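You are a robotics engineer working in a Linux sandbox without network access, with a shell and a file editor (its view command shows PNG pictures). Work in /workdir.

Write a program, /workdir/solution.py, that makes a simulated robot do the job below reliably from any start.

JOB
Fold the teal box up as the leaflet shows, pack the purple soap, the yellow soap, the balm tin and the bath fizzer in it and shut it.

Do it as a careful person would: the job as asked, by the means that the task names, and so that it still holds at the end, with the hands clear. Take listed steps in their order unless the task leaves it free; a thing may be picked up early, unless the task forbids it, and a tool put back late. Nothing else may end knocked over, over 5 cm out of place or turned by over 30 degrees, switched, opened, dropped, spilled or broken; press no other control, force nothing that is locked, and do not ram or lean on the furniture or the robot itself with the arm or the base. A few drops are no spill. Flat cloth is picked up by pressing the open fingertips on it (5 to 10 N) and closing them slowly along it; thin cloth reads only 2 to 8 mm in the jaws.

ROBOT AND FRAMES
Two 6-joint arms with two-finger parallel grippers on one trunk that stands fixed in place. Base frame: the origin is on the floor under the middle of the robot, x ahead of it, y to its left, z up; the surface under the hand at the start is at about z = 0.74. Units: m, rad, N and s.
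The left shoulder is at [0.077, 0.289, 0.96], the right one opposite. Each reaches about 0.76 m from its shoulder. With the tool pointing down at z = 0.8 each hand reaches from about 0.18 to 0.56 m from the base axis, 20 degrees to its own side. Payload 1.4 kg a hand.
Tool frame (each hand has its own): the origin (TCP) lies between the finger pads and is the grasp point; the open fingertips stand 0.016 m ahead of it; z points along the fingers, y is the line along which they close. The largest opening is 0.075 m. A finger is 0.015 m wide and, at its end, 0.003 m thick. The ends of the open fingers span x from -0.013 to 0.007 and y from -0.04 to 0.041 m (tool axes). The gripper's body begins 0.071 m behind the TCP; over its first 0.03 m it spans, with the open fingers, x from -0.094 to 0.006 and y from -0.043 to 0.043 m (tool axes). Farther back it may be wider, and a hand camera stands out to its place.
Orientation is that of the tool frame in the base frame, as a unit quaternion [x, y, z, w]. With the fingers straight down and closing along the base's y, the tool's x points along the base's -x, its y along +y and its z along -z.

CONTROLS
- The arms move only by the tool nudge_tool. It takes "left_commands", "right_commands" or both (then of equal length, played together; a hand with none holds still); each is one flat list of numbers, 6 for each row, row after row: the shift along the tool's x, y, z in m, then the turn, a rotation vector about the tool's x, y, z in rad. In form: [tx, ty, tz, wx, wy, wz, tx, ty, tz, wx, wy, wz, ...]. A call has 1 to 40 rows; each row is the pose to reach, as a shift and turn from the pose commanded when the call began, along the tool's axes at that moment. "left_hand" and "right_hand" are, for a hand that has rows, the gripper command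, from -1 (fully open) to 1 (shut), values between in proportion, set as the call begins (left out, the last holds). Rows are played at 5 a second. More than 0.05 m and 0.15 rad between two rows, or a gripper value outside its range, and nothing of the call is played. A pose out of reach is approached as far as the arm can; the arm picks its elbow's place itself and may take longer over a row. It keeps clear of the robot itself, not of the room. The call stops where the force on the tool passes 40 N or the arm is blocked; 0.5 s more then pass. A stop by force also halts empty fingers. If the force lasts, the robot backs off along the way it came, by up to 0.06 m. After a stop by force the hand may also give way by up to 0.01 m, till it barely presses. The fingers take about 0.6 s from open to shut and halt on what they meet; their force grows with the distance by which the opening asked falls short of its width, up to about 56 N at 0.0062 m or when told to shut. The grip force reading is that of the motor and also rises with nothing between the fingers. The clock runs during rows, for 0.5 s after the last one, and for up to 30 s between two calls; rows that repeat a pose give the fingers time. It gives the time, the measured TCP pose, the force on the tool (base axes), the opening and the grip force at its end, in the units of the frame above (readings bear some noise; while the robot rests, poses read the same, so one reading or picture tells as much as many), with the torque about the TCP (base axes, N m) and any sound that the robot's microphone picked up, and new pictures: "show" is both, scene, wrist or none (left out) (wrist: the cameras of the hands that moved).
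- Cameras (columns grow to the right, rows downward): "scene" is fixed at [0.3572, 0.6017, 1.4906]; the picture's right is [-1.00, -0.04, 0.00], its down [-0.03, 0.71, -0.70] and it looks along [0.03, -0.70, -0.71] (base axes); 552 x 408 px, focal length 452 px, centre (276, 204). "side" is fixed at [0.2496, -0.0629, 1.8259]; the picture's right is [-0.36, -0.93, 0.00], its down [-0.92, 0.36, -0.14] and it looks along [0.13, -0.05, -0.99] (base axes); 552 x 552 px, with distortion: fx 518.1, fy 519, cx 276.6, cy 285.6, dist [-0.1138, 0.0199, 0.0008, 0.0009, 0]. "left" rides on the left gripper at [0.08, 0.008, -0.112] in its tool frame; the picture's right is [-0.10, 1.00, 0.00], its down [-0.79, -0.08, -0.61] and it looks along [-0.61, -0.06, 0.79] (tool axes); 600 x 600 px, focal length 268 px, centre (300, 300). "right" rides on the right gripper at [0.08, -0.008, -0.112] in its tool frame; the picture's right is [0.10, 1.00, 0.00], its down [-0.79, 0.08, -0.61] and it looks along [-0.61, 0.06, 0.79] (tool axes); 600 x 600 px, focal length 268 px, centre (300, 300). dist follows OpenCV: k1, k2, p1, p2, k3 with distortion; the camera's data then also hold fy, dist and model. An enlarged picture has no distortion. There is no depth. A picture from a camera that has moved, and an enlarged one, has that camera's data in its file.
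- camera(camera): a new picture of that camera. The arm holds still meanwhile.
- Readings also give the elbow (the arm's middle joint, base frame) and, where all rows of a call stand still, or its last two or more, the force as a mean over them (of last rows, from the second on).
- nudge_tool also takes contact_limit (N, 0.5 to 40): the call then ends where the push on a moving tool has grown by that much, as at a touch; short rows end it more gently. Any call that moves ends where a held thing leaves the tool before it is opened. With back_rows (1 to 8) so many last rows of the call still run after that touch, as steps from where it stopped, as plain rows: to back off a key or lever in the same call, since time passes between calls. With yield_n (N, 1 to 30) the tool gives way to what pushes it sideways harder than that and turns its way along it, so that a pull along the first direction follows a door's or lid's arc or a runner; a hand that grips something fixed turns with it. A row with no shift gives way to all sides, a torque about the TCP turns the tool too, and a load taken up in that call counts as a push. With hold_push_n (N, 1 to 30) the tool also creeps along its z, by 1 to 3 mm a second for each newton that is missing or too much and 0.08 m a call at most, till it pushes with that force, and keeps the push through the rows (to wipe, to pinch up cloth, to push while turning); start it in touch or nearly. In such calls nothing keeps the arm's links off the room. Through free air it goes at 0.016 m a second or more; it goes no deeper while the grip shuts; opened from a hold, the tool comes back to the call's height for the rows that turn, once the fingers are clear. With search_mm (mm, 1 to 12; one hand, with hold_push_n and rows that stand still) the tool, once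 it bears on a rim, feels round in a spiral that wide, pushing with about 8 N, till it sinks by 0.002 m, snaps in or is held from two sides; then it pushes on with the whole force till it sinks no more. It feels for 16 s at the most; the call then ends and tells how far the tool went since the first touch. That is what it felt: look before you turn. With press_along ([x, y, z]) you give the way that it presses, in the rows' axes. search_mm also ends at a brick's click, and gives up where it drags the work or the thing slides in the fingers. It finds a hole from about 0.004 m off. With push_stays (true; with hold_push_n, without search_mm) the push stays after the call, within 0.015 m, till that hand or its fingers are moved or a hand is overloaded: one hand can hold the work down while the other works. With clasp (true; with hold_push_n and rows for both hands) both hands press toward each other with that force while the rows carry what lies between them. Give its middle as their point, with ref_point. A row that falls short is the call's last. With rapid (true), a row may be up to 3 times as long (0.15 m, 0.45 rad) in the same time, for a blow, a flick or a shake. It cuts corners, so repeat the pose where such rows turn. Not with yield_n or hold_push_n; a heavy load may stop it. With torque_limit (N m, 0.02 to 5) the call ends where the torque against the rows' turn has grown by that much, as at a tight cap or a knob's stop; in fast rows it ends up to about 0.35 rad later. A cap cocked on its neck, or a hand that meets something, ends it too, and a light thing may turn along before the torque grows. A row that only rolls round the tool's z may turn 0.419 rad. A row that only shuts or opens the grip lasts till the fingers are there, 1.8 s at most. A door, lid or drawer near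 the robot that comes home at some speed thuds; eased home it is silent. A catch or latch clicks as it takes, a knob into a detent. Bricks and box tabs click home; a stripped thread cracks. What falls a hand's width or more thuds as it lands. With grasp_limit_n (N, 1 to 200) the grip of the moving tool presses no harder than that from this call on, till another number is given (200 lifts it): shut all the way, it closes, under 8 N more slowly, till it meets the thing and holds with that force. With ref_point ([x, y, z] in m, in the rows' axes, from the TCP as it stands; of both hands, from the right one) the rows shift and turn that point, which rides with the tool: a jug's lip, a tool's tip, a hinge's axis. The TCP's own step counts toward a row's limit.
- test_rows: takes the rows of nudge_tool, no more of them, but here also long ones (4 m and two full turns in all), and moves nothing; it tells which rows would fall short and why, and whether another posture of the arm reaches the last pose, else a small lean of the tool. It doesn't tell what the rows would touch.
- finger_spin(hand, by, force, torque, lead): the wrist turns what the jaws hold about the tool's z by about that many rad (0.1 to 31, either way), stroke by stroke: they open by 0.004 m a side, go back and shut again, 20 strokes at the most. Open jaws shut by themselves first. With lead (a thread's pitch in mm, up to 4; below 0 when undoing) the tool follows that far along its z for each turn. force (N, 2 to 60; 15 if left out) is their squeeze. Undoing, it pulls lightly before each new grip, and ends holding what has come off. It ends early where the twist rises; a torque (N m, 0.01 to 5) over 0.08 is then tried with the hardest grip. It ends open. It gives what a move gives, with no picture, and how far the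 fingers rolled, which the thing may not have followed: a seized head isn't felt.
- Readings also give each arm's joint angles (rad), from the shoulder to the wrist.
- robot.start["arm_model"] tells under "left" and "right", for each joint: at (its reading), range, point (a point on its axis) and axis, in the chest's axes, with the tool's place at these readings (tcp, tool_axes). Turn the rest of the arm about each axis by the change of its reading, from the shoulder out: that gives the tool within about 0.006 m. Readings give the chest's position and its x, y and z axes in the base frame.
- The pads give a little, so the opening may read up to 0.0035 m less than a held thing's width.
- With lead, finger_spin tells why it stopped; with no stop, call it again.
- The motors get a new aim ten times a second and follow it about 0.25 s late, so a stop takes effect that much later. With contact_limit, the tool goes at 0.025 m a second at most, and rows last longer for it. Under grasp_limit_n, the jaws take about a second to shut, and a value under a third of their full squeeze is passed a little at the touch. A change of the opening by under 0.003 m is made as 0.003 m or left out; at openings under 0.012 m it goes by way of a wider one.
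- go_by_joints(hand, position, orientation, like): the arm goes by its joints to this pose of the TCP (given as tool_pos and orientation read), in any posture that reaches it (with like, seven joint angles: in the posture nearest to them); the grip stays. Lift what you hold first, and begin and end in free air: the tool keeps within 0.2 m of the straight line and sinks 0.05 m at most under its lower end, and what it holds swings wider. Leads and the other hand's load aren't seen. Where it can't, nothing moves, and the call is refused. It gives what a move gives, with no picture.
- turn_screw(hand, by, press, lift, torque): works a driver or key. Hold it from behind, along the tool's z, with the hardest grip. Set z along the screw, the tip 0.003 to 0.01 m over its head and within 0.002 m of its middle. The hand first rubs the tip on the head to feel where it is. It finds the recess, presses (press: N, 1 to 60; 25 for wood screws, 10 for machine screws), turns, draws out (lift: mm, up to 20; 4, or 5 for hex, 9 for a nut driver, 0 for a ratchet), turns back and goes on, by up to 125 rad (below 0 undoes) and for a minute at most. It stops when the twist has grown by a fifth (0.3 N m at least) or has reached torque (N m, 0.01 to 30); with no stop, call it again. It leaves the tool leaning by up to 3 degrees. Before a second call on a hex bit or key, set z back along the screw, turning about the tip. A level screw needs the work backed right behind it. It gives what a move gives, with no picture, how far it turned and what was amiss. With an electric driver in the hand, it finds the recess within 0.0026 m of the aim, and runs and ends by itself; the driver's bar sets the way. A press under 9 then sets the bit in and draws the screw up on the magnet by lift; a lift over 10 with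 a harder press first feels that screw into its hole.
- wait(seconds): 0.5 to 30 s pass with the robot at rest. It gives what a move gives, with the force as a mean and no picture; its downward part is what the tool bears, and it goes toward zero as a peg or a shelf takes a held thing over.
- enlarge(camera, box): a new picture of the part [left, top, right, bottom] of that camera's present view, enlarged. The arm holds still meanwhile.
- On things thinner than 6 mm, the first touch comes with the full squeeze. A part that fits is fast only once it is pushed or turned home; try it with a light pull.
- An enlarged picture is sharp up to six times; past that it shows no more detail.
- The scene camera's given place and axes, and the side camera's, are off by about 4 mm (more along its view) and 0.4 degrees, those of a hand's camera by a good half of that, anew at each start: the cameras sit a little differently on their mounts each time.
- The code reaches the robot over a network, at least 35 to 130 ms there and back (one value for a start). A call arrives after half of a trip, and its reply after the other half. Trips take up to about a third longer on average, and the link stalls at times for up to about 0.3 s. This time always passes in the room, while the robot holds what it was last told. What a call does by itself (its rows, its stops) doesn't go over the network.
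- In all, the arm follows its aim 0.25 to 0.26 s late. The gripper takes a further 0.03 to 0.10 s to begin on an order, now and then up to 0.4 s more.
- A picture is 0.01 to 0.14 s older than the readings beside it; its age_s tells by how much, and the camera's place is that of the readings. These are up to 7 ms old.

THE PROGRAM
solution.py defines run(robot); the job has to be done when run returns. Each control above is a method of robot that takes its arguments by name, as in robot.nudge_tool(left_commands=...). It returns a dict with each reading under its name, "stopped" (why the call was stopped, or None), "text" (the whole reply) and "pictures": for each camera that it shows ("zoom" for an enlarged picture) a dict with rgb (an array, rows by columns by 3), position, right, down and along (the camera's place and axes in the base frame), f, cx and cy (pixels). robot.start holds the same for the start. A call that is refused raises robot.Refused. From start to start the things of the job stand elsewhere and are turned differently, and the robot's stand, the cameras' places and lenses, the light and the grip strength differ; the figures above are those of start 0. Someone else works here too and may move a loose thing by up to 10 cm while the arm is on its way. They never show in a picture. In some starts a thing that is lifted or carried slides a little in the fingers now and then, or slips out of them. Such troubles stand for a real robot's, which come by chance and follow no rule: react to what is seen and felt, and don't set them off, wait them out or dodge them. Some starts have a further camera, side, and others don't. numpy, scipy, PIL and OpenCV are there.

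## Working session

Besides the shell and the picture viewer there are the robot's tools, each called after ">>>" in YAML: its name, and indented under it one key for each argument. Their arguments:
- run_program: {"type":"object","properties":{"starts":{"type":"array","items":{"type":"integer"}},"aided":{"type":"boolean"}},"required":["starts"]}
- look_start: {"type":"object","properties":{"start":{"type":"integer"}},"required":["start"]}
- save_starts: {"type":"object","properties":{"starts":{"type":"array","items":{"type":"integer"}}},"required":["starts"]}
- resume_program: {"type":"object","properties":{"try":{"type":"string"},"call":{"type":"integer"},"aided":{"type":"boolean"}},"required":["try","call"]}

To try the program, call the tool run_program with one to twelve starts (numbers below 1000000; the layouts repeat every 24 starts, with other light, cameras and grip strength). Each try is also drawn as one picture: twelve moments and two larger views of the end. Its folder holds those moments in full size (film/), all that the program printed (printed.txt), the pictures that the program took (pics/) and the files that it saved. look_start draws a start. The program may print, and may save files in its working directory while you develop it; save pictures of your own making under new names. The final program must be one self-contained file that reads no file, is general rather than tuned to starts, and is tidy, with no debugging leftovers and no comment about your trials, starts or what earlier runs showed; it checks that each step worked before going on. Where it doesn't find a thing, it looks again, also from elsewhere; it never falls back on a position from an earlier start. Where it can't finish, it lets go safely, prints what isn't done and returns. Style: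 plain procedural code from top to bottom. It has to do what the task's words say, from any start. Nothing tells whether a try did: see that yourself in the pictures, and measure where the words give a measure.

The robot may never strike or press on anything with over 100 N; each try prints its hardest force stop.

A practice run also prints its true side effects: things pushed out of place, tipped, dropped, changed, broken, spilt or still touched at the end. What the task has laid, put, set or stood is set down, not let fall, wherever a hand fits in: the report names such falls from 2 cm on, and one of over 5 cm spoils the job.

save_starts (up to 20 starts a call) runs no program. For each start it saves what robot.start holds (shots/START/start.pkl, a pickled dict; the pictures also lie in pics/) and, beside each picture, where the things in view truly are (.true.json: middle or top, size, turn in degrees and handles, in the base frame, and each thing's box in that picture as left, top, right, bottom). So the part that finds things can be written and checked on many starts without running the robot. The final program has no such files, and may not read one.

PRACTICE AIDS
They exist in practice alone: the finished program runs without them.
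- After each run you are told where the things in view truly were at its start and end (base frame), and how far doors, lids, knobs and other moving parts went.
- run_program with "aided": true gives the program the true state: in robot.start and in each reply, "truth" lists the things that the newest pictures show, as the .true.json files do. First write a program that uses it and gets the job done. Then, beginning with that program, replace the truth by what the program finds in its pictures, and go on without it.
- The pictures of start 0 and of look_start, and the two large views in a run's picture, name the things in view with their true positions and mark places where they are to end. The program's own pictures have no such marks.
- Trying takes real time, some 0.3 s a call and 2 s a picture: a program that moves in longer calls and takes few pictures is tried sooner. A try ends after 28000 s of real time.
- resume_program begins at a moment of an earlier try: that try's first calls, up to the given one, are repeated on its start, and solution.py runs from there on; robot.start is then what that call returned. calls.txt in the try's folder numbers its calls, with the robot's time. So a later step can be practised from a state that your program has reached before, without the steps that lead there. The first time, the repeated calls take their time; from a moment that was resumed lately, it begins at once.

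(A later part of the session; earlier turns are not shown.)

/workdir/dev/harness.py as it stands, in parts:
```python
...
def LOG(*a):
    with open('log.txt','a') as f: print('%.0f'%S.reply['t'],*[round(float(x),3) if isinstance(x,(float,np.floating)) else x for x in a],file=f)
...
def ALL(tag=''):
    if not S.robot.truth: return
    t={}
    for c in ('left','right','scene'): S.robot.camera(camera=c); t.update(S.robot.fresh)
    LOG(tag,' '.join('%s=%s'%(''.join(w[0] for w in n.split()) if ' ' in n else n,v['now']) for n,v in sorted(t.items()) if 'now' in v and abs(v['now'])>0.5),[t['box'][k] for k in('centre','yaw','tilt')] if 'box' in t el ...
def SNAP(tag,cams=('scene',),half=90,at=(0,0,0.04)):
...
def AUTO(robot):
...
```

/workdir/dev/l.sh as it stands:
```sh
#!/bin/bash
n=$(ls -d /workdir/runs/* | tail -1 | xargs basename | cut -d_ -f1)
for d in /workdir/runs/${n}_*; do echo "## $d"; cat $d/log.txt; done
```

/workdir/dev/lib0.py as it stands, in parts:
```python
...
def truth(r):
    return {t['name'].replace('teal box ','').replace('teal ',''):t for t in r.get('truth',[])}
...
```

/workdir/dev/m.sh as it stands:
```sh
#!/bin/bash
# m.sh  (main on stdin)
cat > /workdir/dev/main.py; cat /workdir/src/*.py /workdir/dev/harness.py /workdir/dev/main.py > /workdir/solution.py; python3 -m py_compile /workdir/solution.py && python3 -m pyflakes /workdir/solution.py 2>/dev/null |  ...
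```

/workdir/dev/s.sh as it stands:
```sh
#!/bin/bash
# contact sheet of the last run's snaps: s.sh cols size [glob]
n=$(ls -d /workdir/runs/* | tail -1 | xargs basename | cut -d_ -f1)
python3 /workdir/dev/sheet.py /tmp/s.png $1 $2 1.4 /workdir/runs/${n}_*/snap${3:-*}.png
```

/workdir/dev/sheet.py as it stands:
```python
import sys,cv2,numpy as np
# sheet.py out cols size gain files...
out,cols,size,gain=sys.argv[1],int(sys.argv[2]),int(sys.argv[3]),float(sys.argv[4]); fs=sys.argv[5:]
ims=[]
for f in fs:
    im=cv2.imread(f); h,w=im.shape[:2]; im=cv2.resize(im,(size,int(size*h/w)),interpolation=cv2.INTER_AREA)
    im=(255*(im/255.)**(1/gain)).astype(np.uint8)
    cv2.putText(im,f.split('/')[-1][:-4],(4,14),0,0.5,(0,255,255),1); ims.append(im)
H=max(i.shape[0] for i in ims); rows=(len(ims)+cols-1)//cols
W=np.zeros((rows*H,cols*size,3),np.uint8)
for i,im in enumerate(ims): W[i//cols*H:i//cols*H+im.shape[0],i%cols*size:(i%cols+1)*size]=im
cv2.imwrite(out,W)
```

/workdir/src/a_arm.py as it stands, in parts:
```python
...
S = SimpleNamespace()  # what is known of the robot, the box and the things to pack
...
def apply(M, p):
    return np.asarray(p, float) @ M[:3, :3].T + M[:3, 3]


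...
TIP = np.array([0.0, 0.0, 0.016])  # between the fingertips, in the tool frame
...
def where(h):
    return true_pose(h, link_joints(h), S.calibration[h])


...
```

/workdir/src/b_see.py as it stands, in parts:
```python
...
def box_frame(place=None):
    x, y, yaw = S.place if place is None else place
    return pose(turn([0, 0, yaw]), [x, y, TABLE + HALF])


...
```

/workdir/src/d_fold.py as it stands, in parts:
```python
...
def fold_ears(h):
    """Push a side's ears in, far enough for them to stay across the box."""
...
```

```bash
cd /workdir; grep "at edge\| far \| set \|!!" runs/106_start7/log.txt | cut -c1-200; echo; grep "at edge\| far \| set \|!!" runs/106_start4/log.txt | cut -c1-200; echo;  grep "at edge\| far \| set \|!!" runs/106_start10/log.txt | cut -c1-200
```

```text
191 !!LOOK True 1.0 [73] call 136
223 at edge left side -1.1 [-0.0017  0.0023] [-0.  -3.1 -1.5] ls=12.4
232 far ls=135.8 [-0.024  0.026] [ 1.7 -2.5 -6.4] [  0.9  -1.  -24.8]
244 set left side True 81.612 [0.4109 0.0566 0.026 ] ls=80.4
255 at edge right side 0.2 [-0.0053  0.0057] [ 0.3  3.1 -2.3] rs=9.2
264 far rs=46.1 [-0.0229  0.0184] [-0.  -0.  -0.3] [ -0.5   0.7 -24.6]
276 set right side True 51.428 [0.4056 0.058  0.026 ] rs=41.7
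276 !!FAILED fold_side ['right'] the right side does not stay up
291 at edge right side 0.0 [-0.0194  0.0074] [-0.1  0.1 -0.4] rs=22.8
299 far rs=32.9 [-0.0212  0.0194] [-0.1 -0.3  0.3] [ -0.6   0.4 -24.9]
310 set right side True 35.003 [ 0.4109  0.0715 -0.0012] rs=30.5
310 !!FAILED fold_side ['right'] the right side does not stay up
326 at edge right side 0.5 [-0.0118  0.0046] [-0.1  1.4 -0.7] rs=25.1
335 far rs=122.1 [-0.0175  0.0203] [ 0.8  7.8 -4.1] [ -0.6   0.7 -24.6]
347 set right side True 79.981 [0.4116 0.0766 0.003 ] rs=76.8
415 !!LIMIT right joint 3 7.7 call 286 fold_ears
418 !!LIMIT right joint 3 3.1 call 287 fold_ears
580 !! heard: click, click
756 at edge right wing -0.2 [-0.0059  0.0003] [-2.7 -0.  -0.3] rw=14.1
766 far rw=163.2 [-0.0269  0.0076] [-5.7  0.5 -2.2] [  1.4   0.  -25.6]
776 set right wing True 101.443 [ 0.3621 -0.0571  1.5774] rw=100.0
826 at edge left wing -0.1 [-0.0029  0.0014] [ 3.7  0.4 -2.2] lw=12.3
836 far lw=164.9 [-0.0273  0.008 ] [ 0.3 -1.5 -4.4] [  1.2  -0.9 -25. ]
845 set left wing True 103.239 [ 0.3641 -0.0612  1.5496] lw=96.9
902 at edge tuck -1.4 [-0.0033  0.0017] [ 0.2 -2.9 -1.1] tuck=13.7
908 far tuck=111.5 [-0.01    0.0247] [ 1.3 -4.7 -3.3] [  1.   -1.3 -24.5]
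913 set tuck True 65.046 [ 0.3751 -0.0588  1.5673] tuck=59.0

83 !!UNSEEN yellow soap
158 !!STOP 121 stopped in row 1 (left hand): the force on the tool passed its limit at 40 N (the readings are from after the stop); the commanded pose is now the measured one []
159 !!FAILED crease_side ['left'] a move was cut short
171 !!LOOK True 1.0 [76] call 135
185 !!FAILED crease_side ['right'] the finger slid off the right side
198 !!LOOK True 1.0 [78] call 156
212 !!FAILED crease_side ['right'] the finger slid off the right side
224 !!LOOK True 1.0 [79] call 179
272 at edge left side -0.0 [-0.001   0.0029] [ 0.1 -3.5 -2. ] ls=11.3
280 far ls=135.3 [-0.0225  0.0245] [ 1.9 -3.3 -4.6] [ -0.4  -1.4 -24. ]
292 set left side True 80.799 [0.4184 0.0659 0.0222] ls=80.0
303 at edge right side 0.4 [-0.009   0.0031] [ 0.1  2.1 -1.1] rs=14.3
311 far rs=135.1 [-0.0297  0.026 ] [ 2.5  3.2 -5.1] [  0.6  -0.7 -24.3]
323 set right side True 81.376 [0.4146 0.0699 0.0236] rs=79.9
378 !!LIMIT right joint 3 3.2 call 283 fold_ears
381 !!LIMIT right joint 3 9.1 call 285 fold_ears
390 !!LIMIT right joint 3 9.1 call 287 fold_ears
392 !!LIMIT right joint 3 4.5 call 288 fold_ears
555 !! heard: click, click
582 !!FAILED pack ['yellow soap'] the yellow soap has been moved
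593 !!FAILED pack ['yellow soap'] the yellow soap has been moved
753 at edge right wing -0.7 [-0.0052  0.0002] [-2.7 -0.2 -0.6] rw=11.4
763 far rw=168.8 [-0.035   0.0077] [-5.8  0.5 -1.8] [ -0.1  -0.9 -25.4]
772 set right wing True 72.421 [ 0.3618 -0.0579  1.6099] rw=66.0
772 !!FAILED fold_flap ['right wing'] the right wing does not stay in
800 at edge right wing -0.6 [-0.0077  0.0006] [-2.8  0.  -0.5] rw=88.0
809 far rw=144.3 [-0.0184  0.0114] [-3.   0.2 -2.2] [ -0.4  -1.  -25.1]
818 set right wing True 84.944 [ 0.357  -0.0559  1.6144] rw=85.7
818 !!FAILED fold_flap ['right wing'] the right wing does not stay in
845 at edge right wing -0.7 [-0.0079  0.0007] [-2.4 -0.2 -0.7] rw=89.8
854 far rw=155.9 [-0.0212  0.0092] [-2.6 -0.  -2.6] [ -0.3  -0.9 -25.3]
864 set right wing True 87.944 [ 0.3609 -0.0563  1.6113] rw=87.5
864 !!STOP 605 None ['proached as far as the arm can: row 6 (row 6: the arm would meet the other arm; short by 0.009 m and 0.07 rad)']
866 !!FAILED fold_flap ['left wing'] a move was cut short
948 at edge left wing 2.2 [-0.0014 -0.0001] [ 3.4  0.  -1.4] lw=6.3
958 far lw=168.2 [-0.0265  0.0066] [ 0.4 -3.  -4.3] [ -0.3  -1.2 -24.8]
968 set left wing True 104.841 [ 0.3805 -0.0652  1.561 ] lw=98.9
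1023 at edge tuck 0.1 [-0.0018  0.0024] [ 0.  -3.4 -1.8] tuck=12.3
1029 far tuck=120.6 [-0.0127  0.0241] [ 0.8 -4.6 -3.4] [ -0.5  -1.8 -24.6]
1034 set tuck True 68.981 [ 0.376  -0.0589  1.5686] tuck=63.9

150 !!LOOK True 1.0 [75] call 112
182 at edge left side -1.1 [-0.0031  0.0014] [ 0.1 -2.9 -1.2] ls=12.2
190 far ls=135.3 [-0.0233  0.0233] [ 1.2 -3.9 -5.3] [ -0.   -1.  -23.6]
201 set left side True 82.039 [ 0.4154  0.0592 -0.0083] ls=80.0
212 at edge right side -0.5 [-0.0056  0.0039] [ 0.1  2.7 -1.3] rs=13.4
220 far rs=134.8 [-0.0262  0.0251] [ 0.5  2.9 -3.5] [ -1.5   0.1 -24. ]
231 set right side True 82.476 [0.4118 0.0697 0.0003] rs=79.6
297 !!LIMIT right joint 3 0.4 call 208 fold_ears
460 !! heard: click, click
619 at edge right wing -0.1 [-0.0055  0.0009] [-2.4 -0.5 -1. ] rw=15.6
629 far rw=165.0 [-0.031   0.0078] [-5.9 -0.7 -2. ] [  0.2  -0.  -25.7]
638 set right wing True 71.807 [ 0.3717 -0.0603  1.6245] rw=65.3
638 !!FAILED fold_flap ['right wing'] the right wing does not stay in
664 at edge right wing -0.0 [-0.0076  0.0002] [-2.5 -0.4 -0.5] rw=88.2
673 far rw=152.3 [-0.0198  0.0091] [-2.8 -0.7 -3.2] [  0.2   0.1 -25.6]
682 set right wing True 91.755 [ 0.3705 -0.0602  1.6216] rw=86.1
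743 at edge left wing -0.6 [-0.0024  0.0002] [3.2 0.2 0.1] lw=12.7
753 far lw=161.2 [-0.0274  0.0104] [ 1.3 -2.1 -4.4] [  0.2  -0.9 -23.9]
762 set left wing True 100.964 [ 0.378  -0.0684  1.5412] lw=94.8
784 !!LOOK True 1.0 [67] call 544
829 at edge tuck -1.5 [-0.002   0.0009] [ 0.2 -3.3 -1.9] tuck=14.4
834 far tuck=119.2 [-0.0112  0.0221] [ 1.5 -5.  -3.1] [ -0.   -1.1 -24. ]
839 set tuck True 70.108 [ 0.3727 -0.0596  1.5328] tuck=62.8
```

```bash
cd /workdir; sed -n '/checkpoint crease_side/,/checkpoint fold_ears/p' runs/106_start7/log.txt | cut -c1-220; ls runs/106_start7 runs/106_start7/pics | head -30; cat src/b_see.py
```

```text
212 == checkpoint crease_side call 154
214 found [0.4106 0.0602 0.0343] {'left side': 10}
223 at edge left side -1.1 [-0.0017  0.0023] [-0.  -3.1 -1.5] ls=12.4
232 far ls=135.8 [-0.024  0.026] [ 1.7 -2.5 -6.4] [  0.9  -1.  -24.8]
244 set left side True 81.612 [0.4109 0.0566 0.026 ] ls=80.4
247 found [0.4099 0.0608 0.0326] {'right side': 10}
255 at edge right side 0.2 [-0.0053  0.0057] [ 0.3  3.1 -2.3] rs=9.2
264 far rs=46.1 [-0.0229  0.0184] [-0.  -0.  -0.3] [ -0.5   0.7 -24.6]
276 set right side True 51.428 [0.4056 0.058  0.026 ] rs=41.7
276 !!FAILED fold_side ['right'] the right side does not stay up
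282 found [0.4097 0.0609 0.0321] {'right side': 47}
291 at edge right side 0.0 [-0.0194  0.0074] [-0.1  0.1 -0.4] rs=22.8
299 far rs=32.9 [-0.0212  0.0194] [-0.1 -0.3  0.3] [ -0.6   0.4 -24.9]
310 set right side True 35.003 [ 0.4109  0.0715 -0.0012] rs=30.5
310 !!FAILED fold_side ['right'] the right side does not stay up
317 found [0.4145 0.0717 0.0026] {'right side': 36}
326 at edge right side 0.5 [-0.0118  0.0046] [-0.1  1.4 -0.7] rs=25.1
335 far rs=122.1 [-0.0175  0.0203] [ 0.8  7.8 -4.1] [ -0.6   0.7 -24.6]
347 set right side True 79.981 [0.4116 0.0766 0.003 ] rs=76.8
347 == checkpoint fold_side call 254
350 found [0.4147 0.073  0.0028] {'left side': 84, 'left back ear': 1, 'left front ear': -2}
396 found [0.4148 0.0744 0.    ] {'left side': 75, 'left back ear': 85, 'left front ear': 83}
396 ears lbe=82.7 lfe=85.2 ls=73.0 rs=76.8 [[0.415, 0.076, 0.742], -89.0, 0]
398 found [0.4151 0.0743 0.0003] {'right side': 78, 'right back ear': 0, 'right front ear': 0}
415 !!LIMIT right joint 3 7.7 call 286 fold_ears
418 !!LIMIT right joint 3 3.1 call 287 fold_ears
444 found [0.4151 0.0749 0.0016] {'right side': 74, 'right back ear': 85, 'right front ear': 85}
444 ears lbe=82.7 lfe=85.2 ls=73.0 rbe=86.1 rfe=88.5 rs=72.1 [[0.415, 0.076, 0.742], -89.0, 0]
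444 == checkpoint fold_ears call 298
runs/106_start7:
calls.txt
ck_back.pkl
ck_cleared.pkl
ck_crease_front.pkl
ck_crease_side.pkl
ck_crease_top.pkl
ck_flaps.pkl
ck_fold_ears.pkl
ck_fold_side.pkl
ck_lock_front.pkl
ck_packed.pkl
film.png
log.txt
printed.txt
solution.py


# ---------------------------------------------------------------- the box as a model
# Box frame: origin in the middle of the base, on the card's middle plane; x toward the lid, y to the left.

HALF = 0.00135  # half the card's thickness


def mirrored(points):
    return points + [(x, -y) for x, y in points[::-1]]


def panel(parent, point, axis, corners):
    """A panel of the flat blank (given in mm) with points along the edges of both its faces."""
    p = np.array(corners) / 1000
    if np.sum(p[:, 0] * np.roll(p[:, 1], -1) - p[:, 1] * np.roll(p[:, 0], -1)) < 0:
        p = p[::-1]
    rim, along = [], []
    for a, b in zip(p, np.roll(p, -1, 0)):
        length = np.linalg.norm(b - a)
        count = max(1, round(length / 0.005))
        for z in (HALF, -HALF):
            rim += [[*(a + (b - a) * (i + 0.5) / count), z] for i in range(count)]
            along += [[*((b - a) / length), 0]] * count
    grid = np.mgrid[-0.17:0.3:0.014, -0.133:0.135:0.014].reshape(2, -1).T
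    face = [[*g, 0] for g in grid if cv2.pointPolygonTest(np.float32(p * 1000), tuple(g * 1000), False) > 0]
    return SimpleNamespace(parent=parent, point=np.array([*point, 0]) / 1000, axis=np.array([*axis, 0.0]),
                           corners=p, rim=np.array(rim), along=np.array(along), face=np.array(face).reshape(-1, 3))


def blank():
    panels = {
        'base': panel(None, (0, 0), (1, 0), mirrored([(-76.5, 91.5), (76.5, 91.5)])),
        'front': panel('base', (-76.5, 0), (0, 1), mirrored([(-119.5, 92.5), (-76.5, 92.5)])),
        'top': panel('front', (-119.5, 0), (0, 1), mirrored([(-126.5, 92.5), (-119.5, 92.5)])),
        'inner': panel('top', (-126.5, 0), (0, 1), mirrored(
            [(-167.5, 33), (-170.3, 33), (-170.3, 67), (-167.5, 67), (-167.5, 85.5), (-126.5, 88.5)])),
        'back': panel('base', (76.5, 0), (0, -1), mirrored([(76.5, 91.5), (120.5, 91.5)])),
        'lid': panel('back', (120.5, 0), (0, -1), mirrored([(120.5, 88), (263.5, 88)])),
        'tuck': panel('lid', (263.5, 0), (0, -1), mirrored([(263.5, 82), (298.6, 70.5)]))}
    wall = [(-74.4, 91.5), (74.4, 91.5), (74.4, 134.4), (-74.4, 134.4)]
    ear = [(73.3, 95), (124, 95), (124, 123), (105, 132.8), (73.3, 132.8)]
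    wing = [(126.5, 88), (127.5, 94), (132, 101), (142.5, 109), (164, 122), (243.6, 122), (257, 88)]
    for h, s in SIGN.items():
        panels[h + ' side'] = panel('base', (0, 91.5 * s), (s, 0), [(x, s * y) for x, y in wall])
        panels[h + ' front ear'] = panel(h + ' side', (-73.3, 0), (0, 1), [(-x, s * y) for x, y in ear])
        panels[h + ' back ear'] = panel(h + ' side', (73.3, 0), (0, -1), [(x, s * y) for x, y in ear])
        panels[h + ' wing'] = panel('lid', (0, 88 * s), (s, 0), [(x, s * y) for x, y in wing])
    return panels


PANELS = blank()


def box_frame(place=None):
    x, y, yaw = S.place if place is None else place
    return pose(turn([0, 0, yaw]), [x, y, TABLE + HALF])


def panel_poses(place, folds):
    poses = {'base': box_frame(place)}
    for name, p in PANELS.items():
        if p.parent:
            R = turn(p.axis * np.radians(folds.get(name, 0)))
            poses[name] = poses[p.parent] @ pose(R, p.point - R @ p.point)
    return poses


# ---------------------------------------------------------------- pictures

GRIPPER = np.s_[380:, 105:525]  # the part of a hand camera's picture that shows the gripper's body


def make_view(h, picture):
    """A hand camera's picture, colour-balanced on the card and sorted into card, background and the rest."""
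    rgb = cv2.GaussianBlur(picture['rgb'].astype(np.float32), (0, 0), 0.7)
    total = rgb.sum(2) + 12
    card = ((rgb[..., 1] - rgb[..., 0]) / total > 0.12) & ((rgb[..., 2] - rgb[..., 0]) / total > 0.08)
    if h not in S.balance and card.sum() > 3000:
        S.balance[h] = np.float32([40, 80, 74] / np.median(rgb[card], 0))
    rgb *= S.balance.get(h, 1)
    red, green, blue = cv2.split(rgb)
    total = red + green + blue + 12
    teal = np.minimum(green - red, 1.3 * (blue - red)) / total
    clear = (teal < 0.03) & ((((red - blue) / total > 0.125) & (total > 100)) | (total > 260))
    clear[GRIPPER] = False
    given = pose(np.c_[picture['right'], picture['down'], picture['along']], picture['position'])
    return SimpleNamespace(hand=h, rgb=rgb, red=red, teal=teal, clear=np.float32(clear),
                           vote=np.float32(teal > 0.1) - clear, f=picture['f'],
                           centre=np.array([picture['cx'], picture['cy']]), q=link_joints(h),
                           mount=np.linalg.inv(reading(h)) @ given, error=np.zeros(6))


def take_views(hands=HANDS):
    return [make_view(h, S.robot.camera(camera=h)['pictures'][h]) for h in hands]


def camera_pose(view, calibration=None):
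    c = S.calibration[view.hand] if calibration is None else calibration
    return nudged(true_pose(view.hand, view.q, c) @ pose(turn(c[12:]), c[9:12]) @ view.mount, view.error)


def nudged(C, e):
    return pose(turn(e[3:]) @ C[:3, :3], C[:3, 3] + e[:3])


def project(view, C, points):
    d = (points - C[:3, 3]) @ C[:3, :3]
    return d[..., :2] / np.maximum(d[..., 2:], 0.001) * view.f + view.centre


def lookup(image, uv):
    u, v = np.float32(uv[..., 0] - 0.5), np.float32(uv[..., 1] - 0.5)
    return cv2.remap(image, u, v, cv2.INTER_LINEAR, borderMode=cv2.BORDER_CONSTANT)


def in_front(corners, near=0.02):
    """The part of a polygon, in camera axes, that lies in front of the camera."""
    if corners[:, 2].min() >= near:
        return corners
    kept = []
    for a, b in zip(corners, np.roll(corners, -1, 0)):
        if a[2] >= near:
            kept.append(a)
        if (a[2] >= near) != (b[2] >= near):
            kept.append(a + (b - a) * (near - a[2]) / (b[2] - a[2]))
    return np.array(kept)


def silhouette(view, C, poses):
    mask = np.zeros(view.red.shape, np.uint8)
    inverse = np.linalg.inv(C)
    for name, M in poses.items():
        A = inverse @ M
        for z in (HALF, -HALF):
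            d = in_front(PANELS[name].corners @ A[:3, :2].T + z * A[:3, 2] + A[:3, 3])
            if len(d) > 2:
                uv = d[:, :2] / d[:, 2:] * view.f + view.centre - 0.5
                cv2.fillPoly(mask, [np.int32(np.round(uv * 16))], 1, shift=4)
    return mask


def find_edges(view, C, poses, reach):
    """For points on the model's outline: their panel, their place on it, the edge seen near by, its normal."""
    names = list(poses)
    which = np.concatenate([[i] * len(PANELS[n].rim) for i, n in enumerate(names)])
    local = np.concatenate([PANELS[n].rim for n in names])
    points = np.concatenate([apply(poses[n], PANELS[n].rim) for n in names])
    twins = np.concatenate([apply(poses[n], PANELS[n].rim * [1, 1, -1]) for n in names])
    along = np.concatenate([PANELS[n].along @ poses[n][:3, :3].T for n in names])
    uv = project(view, C, points)
    t = project(view, C, points + 0.001 * along) - uv
    normal = np.c_[t[:, 1], -t[:, 0]] / (np.linalg.norm(t, axis=1, keepdims=True) + 1e-12)
    mask = silhouette(view, C, poses)
    size = np.array(mask.shape[::-1])

    def covered(distance):
        q = np.clip(uv + distance * normal, 0, size - 1).astype(int)
        return mask[q[:, 1], q[:, 0]] > 0

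    normal[covered(2) & ~covered(-2)] *= -1
    keep = covered(-2) & ~covered(2) & ~covered(5) & ~covered(8) & (uv > 4).all(1) & (uv < size - 4).all(1)
    keep &= ((points - C[:3, 3]) @ C[:3, 2] > 0.03) & (((project(view, C, twins) - uv) * normal).sum(1) <= 0)
    which, local, uv, normal = which[keep], local[keep], uv[keep], normal[keep]
    if not keep.any():
        return which, local, uv, normal
    s = np.arange(-reach - 9, reach + 5)
    line = uv[:, None] + s[None, :, None] * normal[:, None]
    teal, clear, red = (lookup(image, line) for image in (view.teal, view.clear, view.red))
    k = np.arange(9, len(s) - 4)
    good = (np.max([teal[:, k - d] for d in (2, 3, 5, 7, 9)], 0) > 0.1) & (clear[:, k - 3] < 0.5)
    good &= (clear[:, k + 3] > 0.5) & (clear[:, k + 4] > 0.5)
    rise = np.pad(red[:, 2:] - red[:, :-2], ((0, 0), (1, 1)))
    score = good * rise[:, k] * np.exp(-0.5 * (s[k] / (reach + 1)) ** 2)
    row, best = np.arange(len(uv)), k[score.argmax(1)]
    a, b, c = rise[row, best - 1], rise[row, best], rise[row, best + 1]
    offset = s[best] + np.clip(0.5 * (a - c) / np.minimum(a - 2 * b + c, -1e-3), -1, 1)
    found = score.max(1) > 5
    return which[found], local[found], (uv + offset[:, None] * normal)[found], normal[found]


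def pose_stack(state, hinges):
    folds = {**S.folds, **dict(zip(hinges, np.degrees(state[3:])))}
    return panel_poses(state[:3], folds)


def fit(views, hinges=(), spread=(0.01, 0.01, 0.06), calibrate=None, reaches=(20, 14, 9, 6, 4, 3)):
    """Fit the box's place, the given hinges and, if a prior is given, the arms' calibration to the outline."""
    n = 3 + len(hinges)
    x = np.concatenate([S.place, np.radians([S.folds[k] for k in hinges]), *S.calibration.values(),
                        np.zeros(6 * len(views))])
    sigma = np.concatenate([spread, np.full(len(hinges), 0.15), *[calibrate or [1e-7] * 15] * 2,
                            ([0.0012] * 3 + [0.004] * 3) * len(views)])
    start = x.copy()
    for view in views:
        view.error = np.zeros(6)
    for reach in reaches:
        poses = pose_stack(x[:n], hinges)
        edges = [find_edges(view, camera_pose(view), poses, reach) for view in views]
        for _ in range(2):
            stacks = [np.array(list(pose_stack(x[:n] + d, hinges).values())) for d in [0, *1e-5 * np.eye(n)]]
            H, g = np.diag(sigma ** -2.0), (x - start) / sigma ** 2
            for i, (view, (which, local, uv, normal)) in enumerate(zip(views, edges)):
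                C = camera_pose(view)
                points = [np.einsum('nij,nj->ni', A[which, :3, :3], local) + A[which, :3, 3] for A in stacks]
                cameras = [nudged(C, d) for d in 1e-5 * np.eye(6)]
                columns = [*range(n), *range(n + 30 + 6 * i, n + 36 + 6 * i)]
                if calibrate:
                    cameras += [camera_pose(view, S.calibration[view.hand] + d) for d in 1e-5 * np.eye(15)]
                    columns += list(n + 15 * HANDS.index(view.hand) + np.arange(15))
                seen = [project(view, C, p) for p in points] + [project(view, D, points[0]) for D in cameras]
                misses = ((np.array(seen) - uv) * normal).sum(2)
                J, scale = (misses[1:] - misses[0]).T / 1e-5, max(0.7, reach / 4)
                weight = 1 / (scale ** 2 + misses[0] ** 2)
                H[np.ix_(columns, columns)] += J.T @ (J * weight[:, None])
                g[columns] += J.T @ (weight * misses[0])
                view.matches = int(np.sum(np.abs(misses[0]) < 1))
            x = x - np.linalg.solve(H, g)
            S.calibration = {h: x[n + 15 * i:n + 15 * i + 15] for i, h in enumerate(HANDS)}
            for i, view in enumerate(views):
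                view.error = x[n + 30 + 6 * i:n + 36 + 6 * i]
    S.place = x[:3]
    S.folds.update(zip(hinges, np.degrees(x[3:n])))


def agreement(views):
    """The share of the model's silhouette, as far as it isn't hidden, in which card is seen."""
    poses = panel_poses(S.place, S.folds)
    inside = [cv2.erode(silhouette(v, camera_pose(v), poses), np.ones((11, 11), np.uint8)) > 0 for v in views]
    votes = np.concatenate([cv2.medianBlur(np.uint8(v.vote + 1), 15)[mask] - 1.0 for v, mask in zip(views, inside)])
    return np.sum(votes > 0) / (np.sum(votes != 0) + 1)


def search_place(views, reach, swing):
    """Coarse search for the box's place round the one last known."""
    poses = panel_poses((0, 0, 0), S.folds)
    points = np.concatenate([apply(poses[n], PANELS[n].face) for n in PANELS])
    for step in (0.02, 0.006):
        shifts = np.mgrid[-reach:reach + 1e-6:step, -reach:reach + 1e-6:step].reshape(2, -1).T + S.place[:2]
        best = []
        for yaw in S.place[2] + np.arange(-swing, swing + 1e-6, 5 * step):
            trial = points @ turn([0, 0, yaw]).T + np.c_[shifts, np.zeros(len(shifts))][:, None]
            score = sum(lookup(v.vote, project(v, camera_pose(v), trial)).sum(1) for v in views)
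            best.append((score.max(), *shifts[score.argmax()], yaw))
        S.place = np.array(max(best)[1:])
        reach, swing = 0.024, 0.12


def cover(views, folds):
    """The pixels of card, less those of background, within the silhouette of the box folded like this."""
    poses = panel_poses(S.place, folds)
    return sum(np.sum(v.vote[silhouette(v, camera_pose(v), poses) > 0]) for v in views)


def search_folds(views, hinges):
    """Coarse search for the angles of these hinges, leaning to the expected ones."""
    expected = dict(S.folds)
    for name in list(hinges) * min(2, len(hinges)):
        S.folds[name] = max([expected[name], *range(0, 121, 6)],
                            key=lambda angle: cover(views, {**S.folds, name: angle}) - 1.5 * abs(angle - expected[name]))


def mask_things(view):
    """Take the things to pack and the inside of the tray out of a view, so that they aren't mistaken for the table."""
    shapes = [(THINGS[name].seen * [1.3, 1.4, 1]) @ turn([0, 0, yaw]).T + [x, y, TABLE]
              for name, (x, y, yaw) in S.things.items()]
    if S.folds['inner'] > 45:
        shapes.append(apply(box_frame(), outline(0.14, 0.17, 0.005, (0.022,))))
    inverse = np.linalg.inv(camera_pose(view))
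    for points in shapes:
        d = in_front(apply(inverse, np.r_[points, points - [0, 0, 0.02]]))
        if len(d) > 2:
            hull = cv2.convexHull(np.int32(d[:, :2] / d[:, 2:] * view.f + view.centre))
            cv2.fillConvexPoly(view.clear, hull, 0)
    view.vote = np.float32(view.teal > 0.1) - view.clear


def locate(views, hinges=()):
    """Update the box's place and these hinges from the views; False if the model doesn't match them."""
    place, folds = S.place, dict(S.folds)
    for view in views:
        mask_things(view)
    for reach, swing in ((0, 0), (0.06, 0.3), (0.16, 0.8)):
        S.place, S.folds = place, dict(folds)
        if reach:
            search_place(views, reach, swing)
        fit(views, reaches=(20, 14, 9))
        search_folds(views, hinges)
        fit(views, hinges, reaches=(14, 9, 6, 4, 3))
        if agreement(views) > 0.95 and sum(v.matches for v in views) > 60:
            return True
    S.place, S.folds = place, folds
    return False


def mount_error(views):
    """How far the camera is from its given place on the hand, judged by where it shows the open fingertips."""
    view = views[0]
    finger = np.mean([v.vote != 0 for v in views], 0) < 0.4
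    tips = []
    for u, v in project(view, view.mount, np.array([[0.006, 0.039, 0.016], [0.006, -0.039, 0.016]])).astype(int):
        rows, columns = np.nonzero(finger[v - 12:v + 25, u - 15:u + 15])
        if len(rows) < 60:
            return np.zeros(3)
        tips.append([u - 14.5 + np.average(columns, weights=np.clip(rows[30] + 1 - rows, 0, None)),
                     v - 11.5 + rows[:30].mean()])
    rays = np.c_[(tips - view.centre) / view.f, [1, 1]] @ view.mount[:3, :3].T
    rays /= rays[:, 2:]
    seen = view.mount[:3, 3] + rays.mean(0) * 0.078 / (rays[0, 1] - rays[1, 1])
    return np.clip([0.0046, -0.0002, 0.0113] - seen, -0.007, 0.007)


def calibrate(views):
    """Find the flat blank and, with it as the target, each arm's joint, base and camera errors."""
    S.place, S.folds = np.array([0.4, 0.0, 0.0]), {name: 0.0 for name in PANELS}
    S.calibration = {h: np.zeros(15) for h in HANDS}
    for h in HANDS:
        S.calibration[h][9:12] = mount_error([v for v in views if v.hand == h])
    search_place(views[:4], 0.2, 1.2)
    prior = [0.03] * 6 + [0.006] * 3 + [0.001] * 3 + [0.004] * 3
    fit(views, spread=(0.03, 0.03, 0.2), calibrate=prior, reaches=(45, 35, 25, 18, 12, 8, 5, 4, 3))
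    return all(agreement([v]) > 0.9 for v in views) and np.median([v.matches for v in views]) > 60ls: cannot access 'runs/106_start7/pics': No such file or directory
```

```bash
cd /workdir; sed -n '/checkpoint fold_side/,$p' runs/106_start29/log.txt | cut -c1-220; grep -n "^36[5-9] \|^ *36[5-9]" runs/106_start29/calls.txt | cut -c1-300
```

```text
420 == checkpoint fold_side call 328
423 found [ 0.4165  0.1108 -0.0201] {'left side': 81, 'left back ear': -1, 'left front ear': 1}
423 drag left [0.4184 0.2054 0.7761] 31.795
431 gripped 0.003
438 found [0.4106 0.0597 0.0086] {'left side': 85, 'left back ear': 2, 'left front ear': -2}
484 !!LOOK True 0.971 [158, 216] call 358
484 found [0.4114 0.0619 0.0064] {'left side': 74, 'left back ear': 86, 'left front ear': 83}
484 ears lbe=82.5 lfe=84.3 ls=73.7 rbe=-1.4 rfe=-1.4 rs=79.7 [[0.409, 0.059, 0.742], -90.0, 0]
487 found [0.4115 0.0617 0.0063] {'right side': 81, 'right back ear': -1, 'right front ear': -1}
494 !!STOP 368 stopped in row 3 (right hand): the arm was blocked; the commanded pose is now the measured one []
495 !!FAILED fold_ears ['right'] a move was cut short
503 found [0.4121 0.0604 0.0068] {'right side': 81, 'right back ear': -1, 'right front ear': -2}
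511 !!STOP 380 stopped in row 3 (right hand): the arm was blocked; the commanded pose is now the measured one []
512 !!FAILED fold_ears ['right'] a move was cut short
520 found [0.4119 0.0609 0.0078] {'right side': 81, 'right back ear': -1, 'right front ear': -2}
528 !!STOP 392 stopped in row 3 (right hand): the arm was blocked; the commanded pose is now the measured one []
529 !!FAILED fold_ears ['right'] a move was cut short
537 found [0.4118 0.0609 0.0082] {'right side': 81, 'right back ear': -1, 'right front ear': -1}
554 !!LIMIT right joint 3 7.9 call 407 fold_ears
557 !!LIMIT right joint 3 3.1 call 408 fold_ears
583 found [0.4067 0.1182 0.0157] {'right side': 81, 'right back ear': 84, 'right front ear': -2}
583 ears lbe=82.3 lfe=84.1 ls=73.7 rbe=1.4 rfe=1.4 rs=79.9 [[0.404, 0.117, 0.742], -90.0, 0]
583 !!FAILED fold_ears ['right'] the right ears do not stay in
583 Traceback (most recent call last):
  File "solution.py", line 1570, in run
    try: main(robot)
         ~~~~^^^^^^^
  File "solution.py", line 1616, in main
    _run_stages()
    ~~~~~~~~~~~^^
  File "solution.py", line 1618, in _run_stages
    clear_table(); fold_tray(); pack_things(); shut_lid(); ALL('end'); LOG('DONE')
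                   ~~~~~~~~~^^
  File "solution.py", line 1487, in fold_tray
    persist(step, h)
    ~~~~~~~^^^^^^^^^
  File "solution.py", line 717, in persist
    return step(*args)
  File "solution.py", line 1002, in fold_ears
    raise Failed(f'the {h} ears do not stay in')
<run_path>.Failed: the right ears do not stay in

365:365 488.9 s nudge_tool
366:366 491.3 s nudge_tool
367:367 493.9 s nudge_tool
368:368 495.0 s nudge_tool
369:369 496.5 s nudge_tool
```

View /workdir/runs/106_start29/film.png

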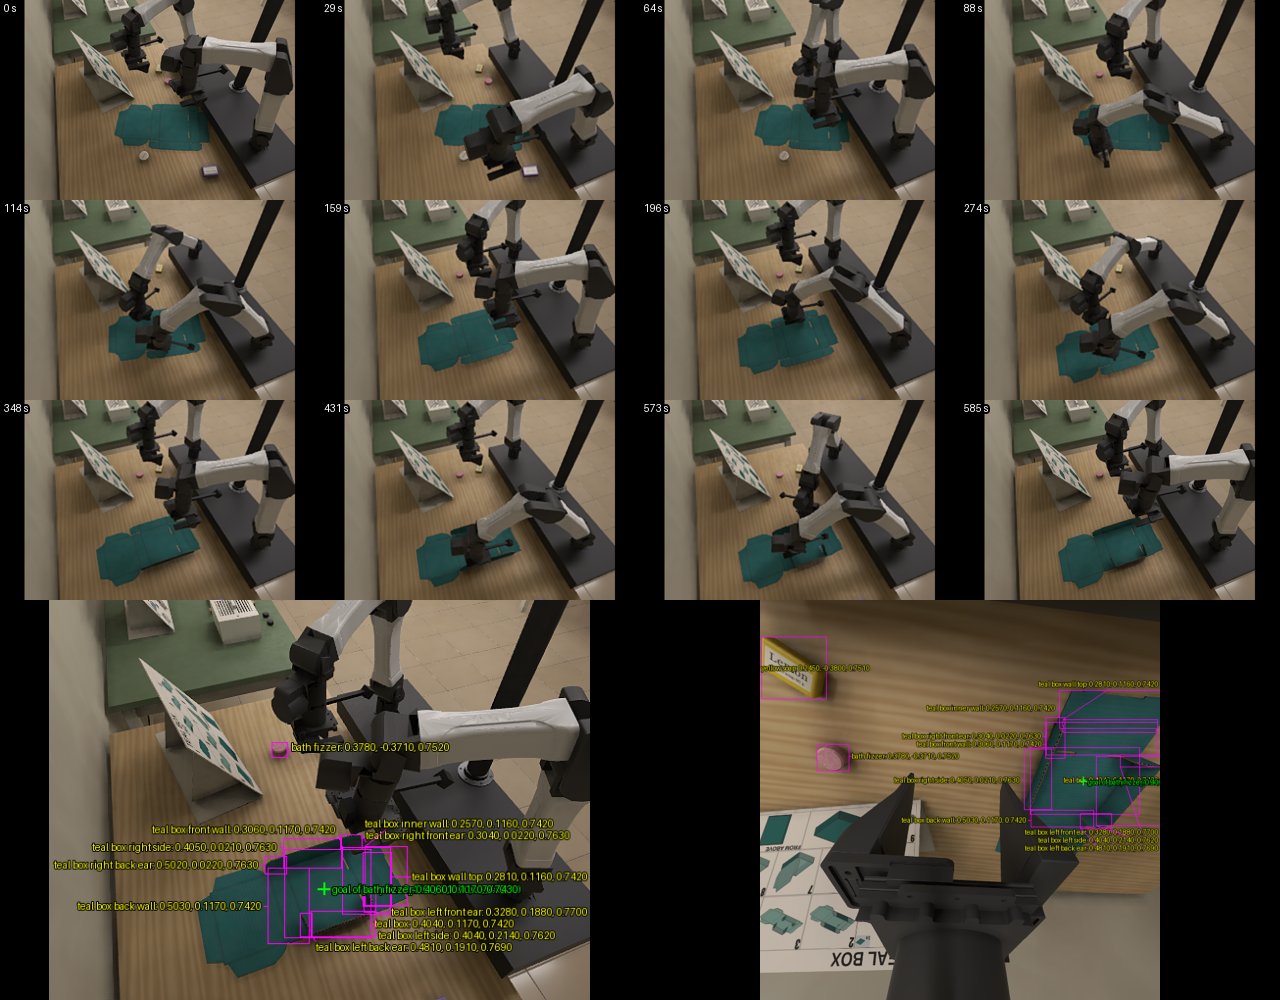

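```bash
cd /workdir; dev/m.sh <<'EOF'
def main(robot):
    AUTO(robot)
    ALL('start')
    fold_ears('left')
    try: fold_ears('right')
    except Failed:
        LOG(S.reply['text'])
        LOG(apply(np.linalg.inv(box_frame()), apply(where('right'), TIP)))
        SNAP('blocked', ('scene', 'side', 'right', 'left'), half=110, at=(0.1, -0.12, 0.06)); ALL('blocked')
        LOG({k: v for k, v in S.robot.truth.items() if 'leaf' in k})
EOF
```

```text
(no output)
```

>>> resume_program:
  try: "106_start29"
  call: 328
  aided: true

```text
start 29: the program ran to its end; ended at 496 s after 50 calls; force stops 1, the hardest at 40 N; side effects: gift box is still touched; picture: runs/109_start29/film.png
truly, at the start (base frame, m): teal box middle [0.311, 0.036, 0.741], turned -113.0 degrees; purple soap middle [0.261, 0.307, 0.751], turned -16.0 degrees; teal box inside top [0.313, 0.036, 0.743], turned -113.0 degrees; yellow soap middle [0.245, -0.38, 0.751], turned 60.0 degrees; balm tin middle [0.509, 0.145, 0.75], turned 39.0 degrees; bath fizzer middle [0.232, -0.254, 0.752], turned 128.0 degrees; teal box right lid wing middle [0.449, -0.135, 0.741], turned to 0.0 degrees (shut 90.0, open 0.0); teal box right back ear middle [0.357, -0.106, 0.741], turned to 0.0 degrees (shut 90.0, open 0.0); teal box front wall middle [0.221, 0.075, 0.741], turned to -0.0 degrees (shut 90.0, open 0.0); teal box wall top middle [0.198, 0.085, 0.741], turned to -0.0 degrees (shut 90.0, open 0.0); teal box inner wall middle [0.176, 0.095, 0.741], turned to 0.0 degrees (shut 90.0, open 0.0); teal box left front ear middle [0.264, 0.18, 0.741], turned to -0.0 degrees (shut 90.0, open 0.0); teal box right side middle [0.267, -0.068, 0.741], turned to 0.0 degrees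 (shut 90.0, open 0.0); teal box left side middle [0.356, 0.14, 0.741], turned to 0.0 degrees (shut 90.0, open 0.0); teal box lid middle [0.487, -0.039, 0.741], turned to 0.0 degrees (shut 90.0, open 0.0); leaflet middle [0.594, -0.39, 0.873], turned -78.0 degrees
truly, at the end (base frame, m): teal box middle [0.409, 0.06, 0.742], turned -91.0 degrees; purple soap middle [0.302, 0.438, 0.751], turned -1.0 degrees; teal box inside top [0.411, 0.06, 0.743], turned -91.0 degrees; yellow soap middle [0.245, -0.38, 0.751], turned 60.0 degrees; balm tin middle [0.394, 0.434, 0.75], turned 150.0 degrees; bath fizzer middle [0.378, -0.371, 0.752], turned 51.0 degrees; teal box left side middle [0.41, 0.157, 0.762], turned to 73.6 degrees (shut 90.0, open 0.0); teal box right back ear middle [0.506, -0.037, 0.762], turned to -1.4 degrees (shut 90.0, open 0.0); teal box left front ear middle [0.335, 0.132, 0.77], turned to 85.0 degrees (shut 90.0, open 0.0); teal box left back ear middle [0.487, 0.133, 0.769], turned to 81.2 degrees (shut 90.0, open 0.0); teal box right lid wing middle [0.603, -0.045, 0.742], turned to 0.0 degrees (shut 90.0, open 0.0); teal box front wall middle [0.311, 0.061, 0.742], turned to 0.1 degrees (shut 90.0, open 0.0); teal box back wall middle [0.508, 0.059, 0.742], turned to 0.0 degrees (shut 90.0, open 0.0); teal box right side middle [0.409, -0.036, 0.763], turned to 79.7 degrees (shut 90.0, open 0.0); teal box wall top middle [0.286, 0.061, 0.742], turned to -0.1 degrees (shut 90.0, open 0.0); teal box lid middle [0.601, 0.058, 0.742], turned to -0.0 degrees (shut 90.0, open 0.0)
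truly, parts that move: teal box right lid wing turns from 90 (shut) to 0 (open) degrees: 0 at the start, 0 to 0 on the way, 0 at the end; teal box right back ear turns from 90 (shut) to 0 (open) degrees: 0 at the start, -1.4 to 0 on the way, -1.4 at the end; teal box front wall turns from 90 (shut) to 0 (open) degrees: -0 at the start, -0 to 0.5 on the way, 0.1 at the end; teal box wall top turns from 90 (shut) to 0 (open) degrees: -0 at the start, -0.1 to -0 on the way, -0.1 at the end; teal box inner wall turns from 90 (shut) to 0 (open) degrees: 0 at the start, -0.1 to 0 on the way, -0.1 at the end; teal box left front ear turns from 90 (shut) to 0 (open) degrees: -0 at the start, -6.4 to 147.1 on the way, 85 at the end; teal box right side turns from 90 (shut) to 0 (open) degrees: 0 at the start, 0 to 135 on the way, 79.7 at the end; teal box left side turns from 90 (shut) to 0 (open) degrees: 0 at the start, 0 to 137.5 on the way, 73.6 at the end
```

```bash
cd /workdir; dev/l.sh | cut -c1-300; dev/s.sh 2 600
```

```text
## /workdir/runs/109_start29
420 ## from [(np.float64(0.0008831760866328078), '106_start29/ck_fold_side'), (np.float64(0.4227753318631063), '091_start5/ck_crease_front'), (np.float64(0.4313888525486967), '091_start6/ck_crease_top')]
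420 start lbe=-0.7 lfe=-0.7 ls=80.7 rbe=-1.4 rfe=-1.4 rs=79.8 [[0.415, 0.108, 0.742], -92.0, 0]
423 found [ 0.4161  0.1105 -0.0204] {'left side': 81, 'left back ear': 0, 'left front ear': -2}
423 drag left [0.418  0.2051 0.7761] 31.791
432 gripped 0.003
439 found [0.4111 0.061  0.0061] {'left side': 84, 'left back ear': 1, 'left front ear': -5}
484 found [0.4117 0.0626 0.0039] {'left side': 74, 'left back ear': 84, 'left front ear': 83}
484 ears lbe=81.2 lfe=85.0 ls=73.6 rbe=-1.4 rfe=-1.4 rs=79.7 [[0.41, 0.06, 0.742], -91.0, 0]
486 found [0.4118 0.0624 0.0039] {'right side': 81, 'right back ear': -1, 'right front ear': -1}
494 !!STOP 371 stopped in row 3 (right hand): the arm was blocked; the commanded pose is now the measured one []
495 t: 495.1
left_tool_pos: [0.408, 0.1223, 0.759]
left_orientation: [0.014, 0.979, -0.203, 0.003]
left_ft_force: [0.6, 1.2, 0.8]
left_moment: [-0.06, 0.01, -0.04]
left_grip_width: 0.0
left_finger_force: 38.6
left_joint angles: [0.281, 0.78, 0.0, 1.73, 0.513, 1.18, 0.276]
left_elbow: [0.2579, 0.2429, 1.1478]
right_tool_pos: [0.5276, -0.0685, 0.813]
right_orientation: [0.212, 0.944, 0.246, -0.057]
right_ft_force: [3.5, 0.1, 0.0]
right_moment: [0.06, -0.01, 0.03]
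right_grip_width: 0.0
right_finger_force: 37.1
right_joint angles: [0.257, 1.196, 0.0, 0.754, 1.056, 1.077, 0.733]
right_elbow: [0.3171, -0.2319, 1.0568]
right joints allow a turn about the tool's z of: [1.222, -2.793]
the right wrist leant on something, up to 10 N
chest position: [-0.0001, 0.0002, 0.9601]
chest axes: [[1.0, 0.0, 0.0], [0.0, 1.0, 0.0], [0.0, 0.0, 1.0]]
stops so far: 2, the hardest at 40 N
stopped in row 3 (right hand): the arm was blocked; the commanded pose is now the measured one
495 [ 0.1147 -0.1158  0.0532]
495 blocked lbe=81.2 lfe=85.0 ls=73.6 rbe=-1.4 rs=79.7 [[0.409, 0.06, 0.742], -91.0, 0]
495 {'leaflet': {'name': 'leaflet', 'centre': [0.594, -0.39, 0.873], 'size': [0.42, 0.193, 0.265], 'yaw': -78.0, 'tilt': 0, 'foot_top_z': [0.74, 1.005]}}
```

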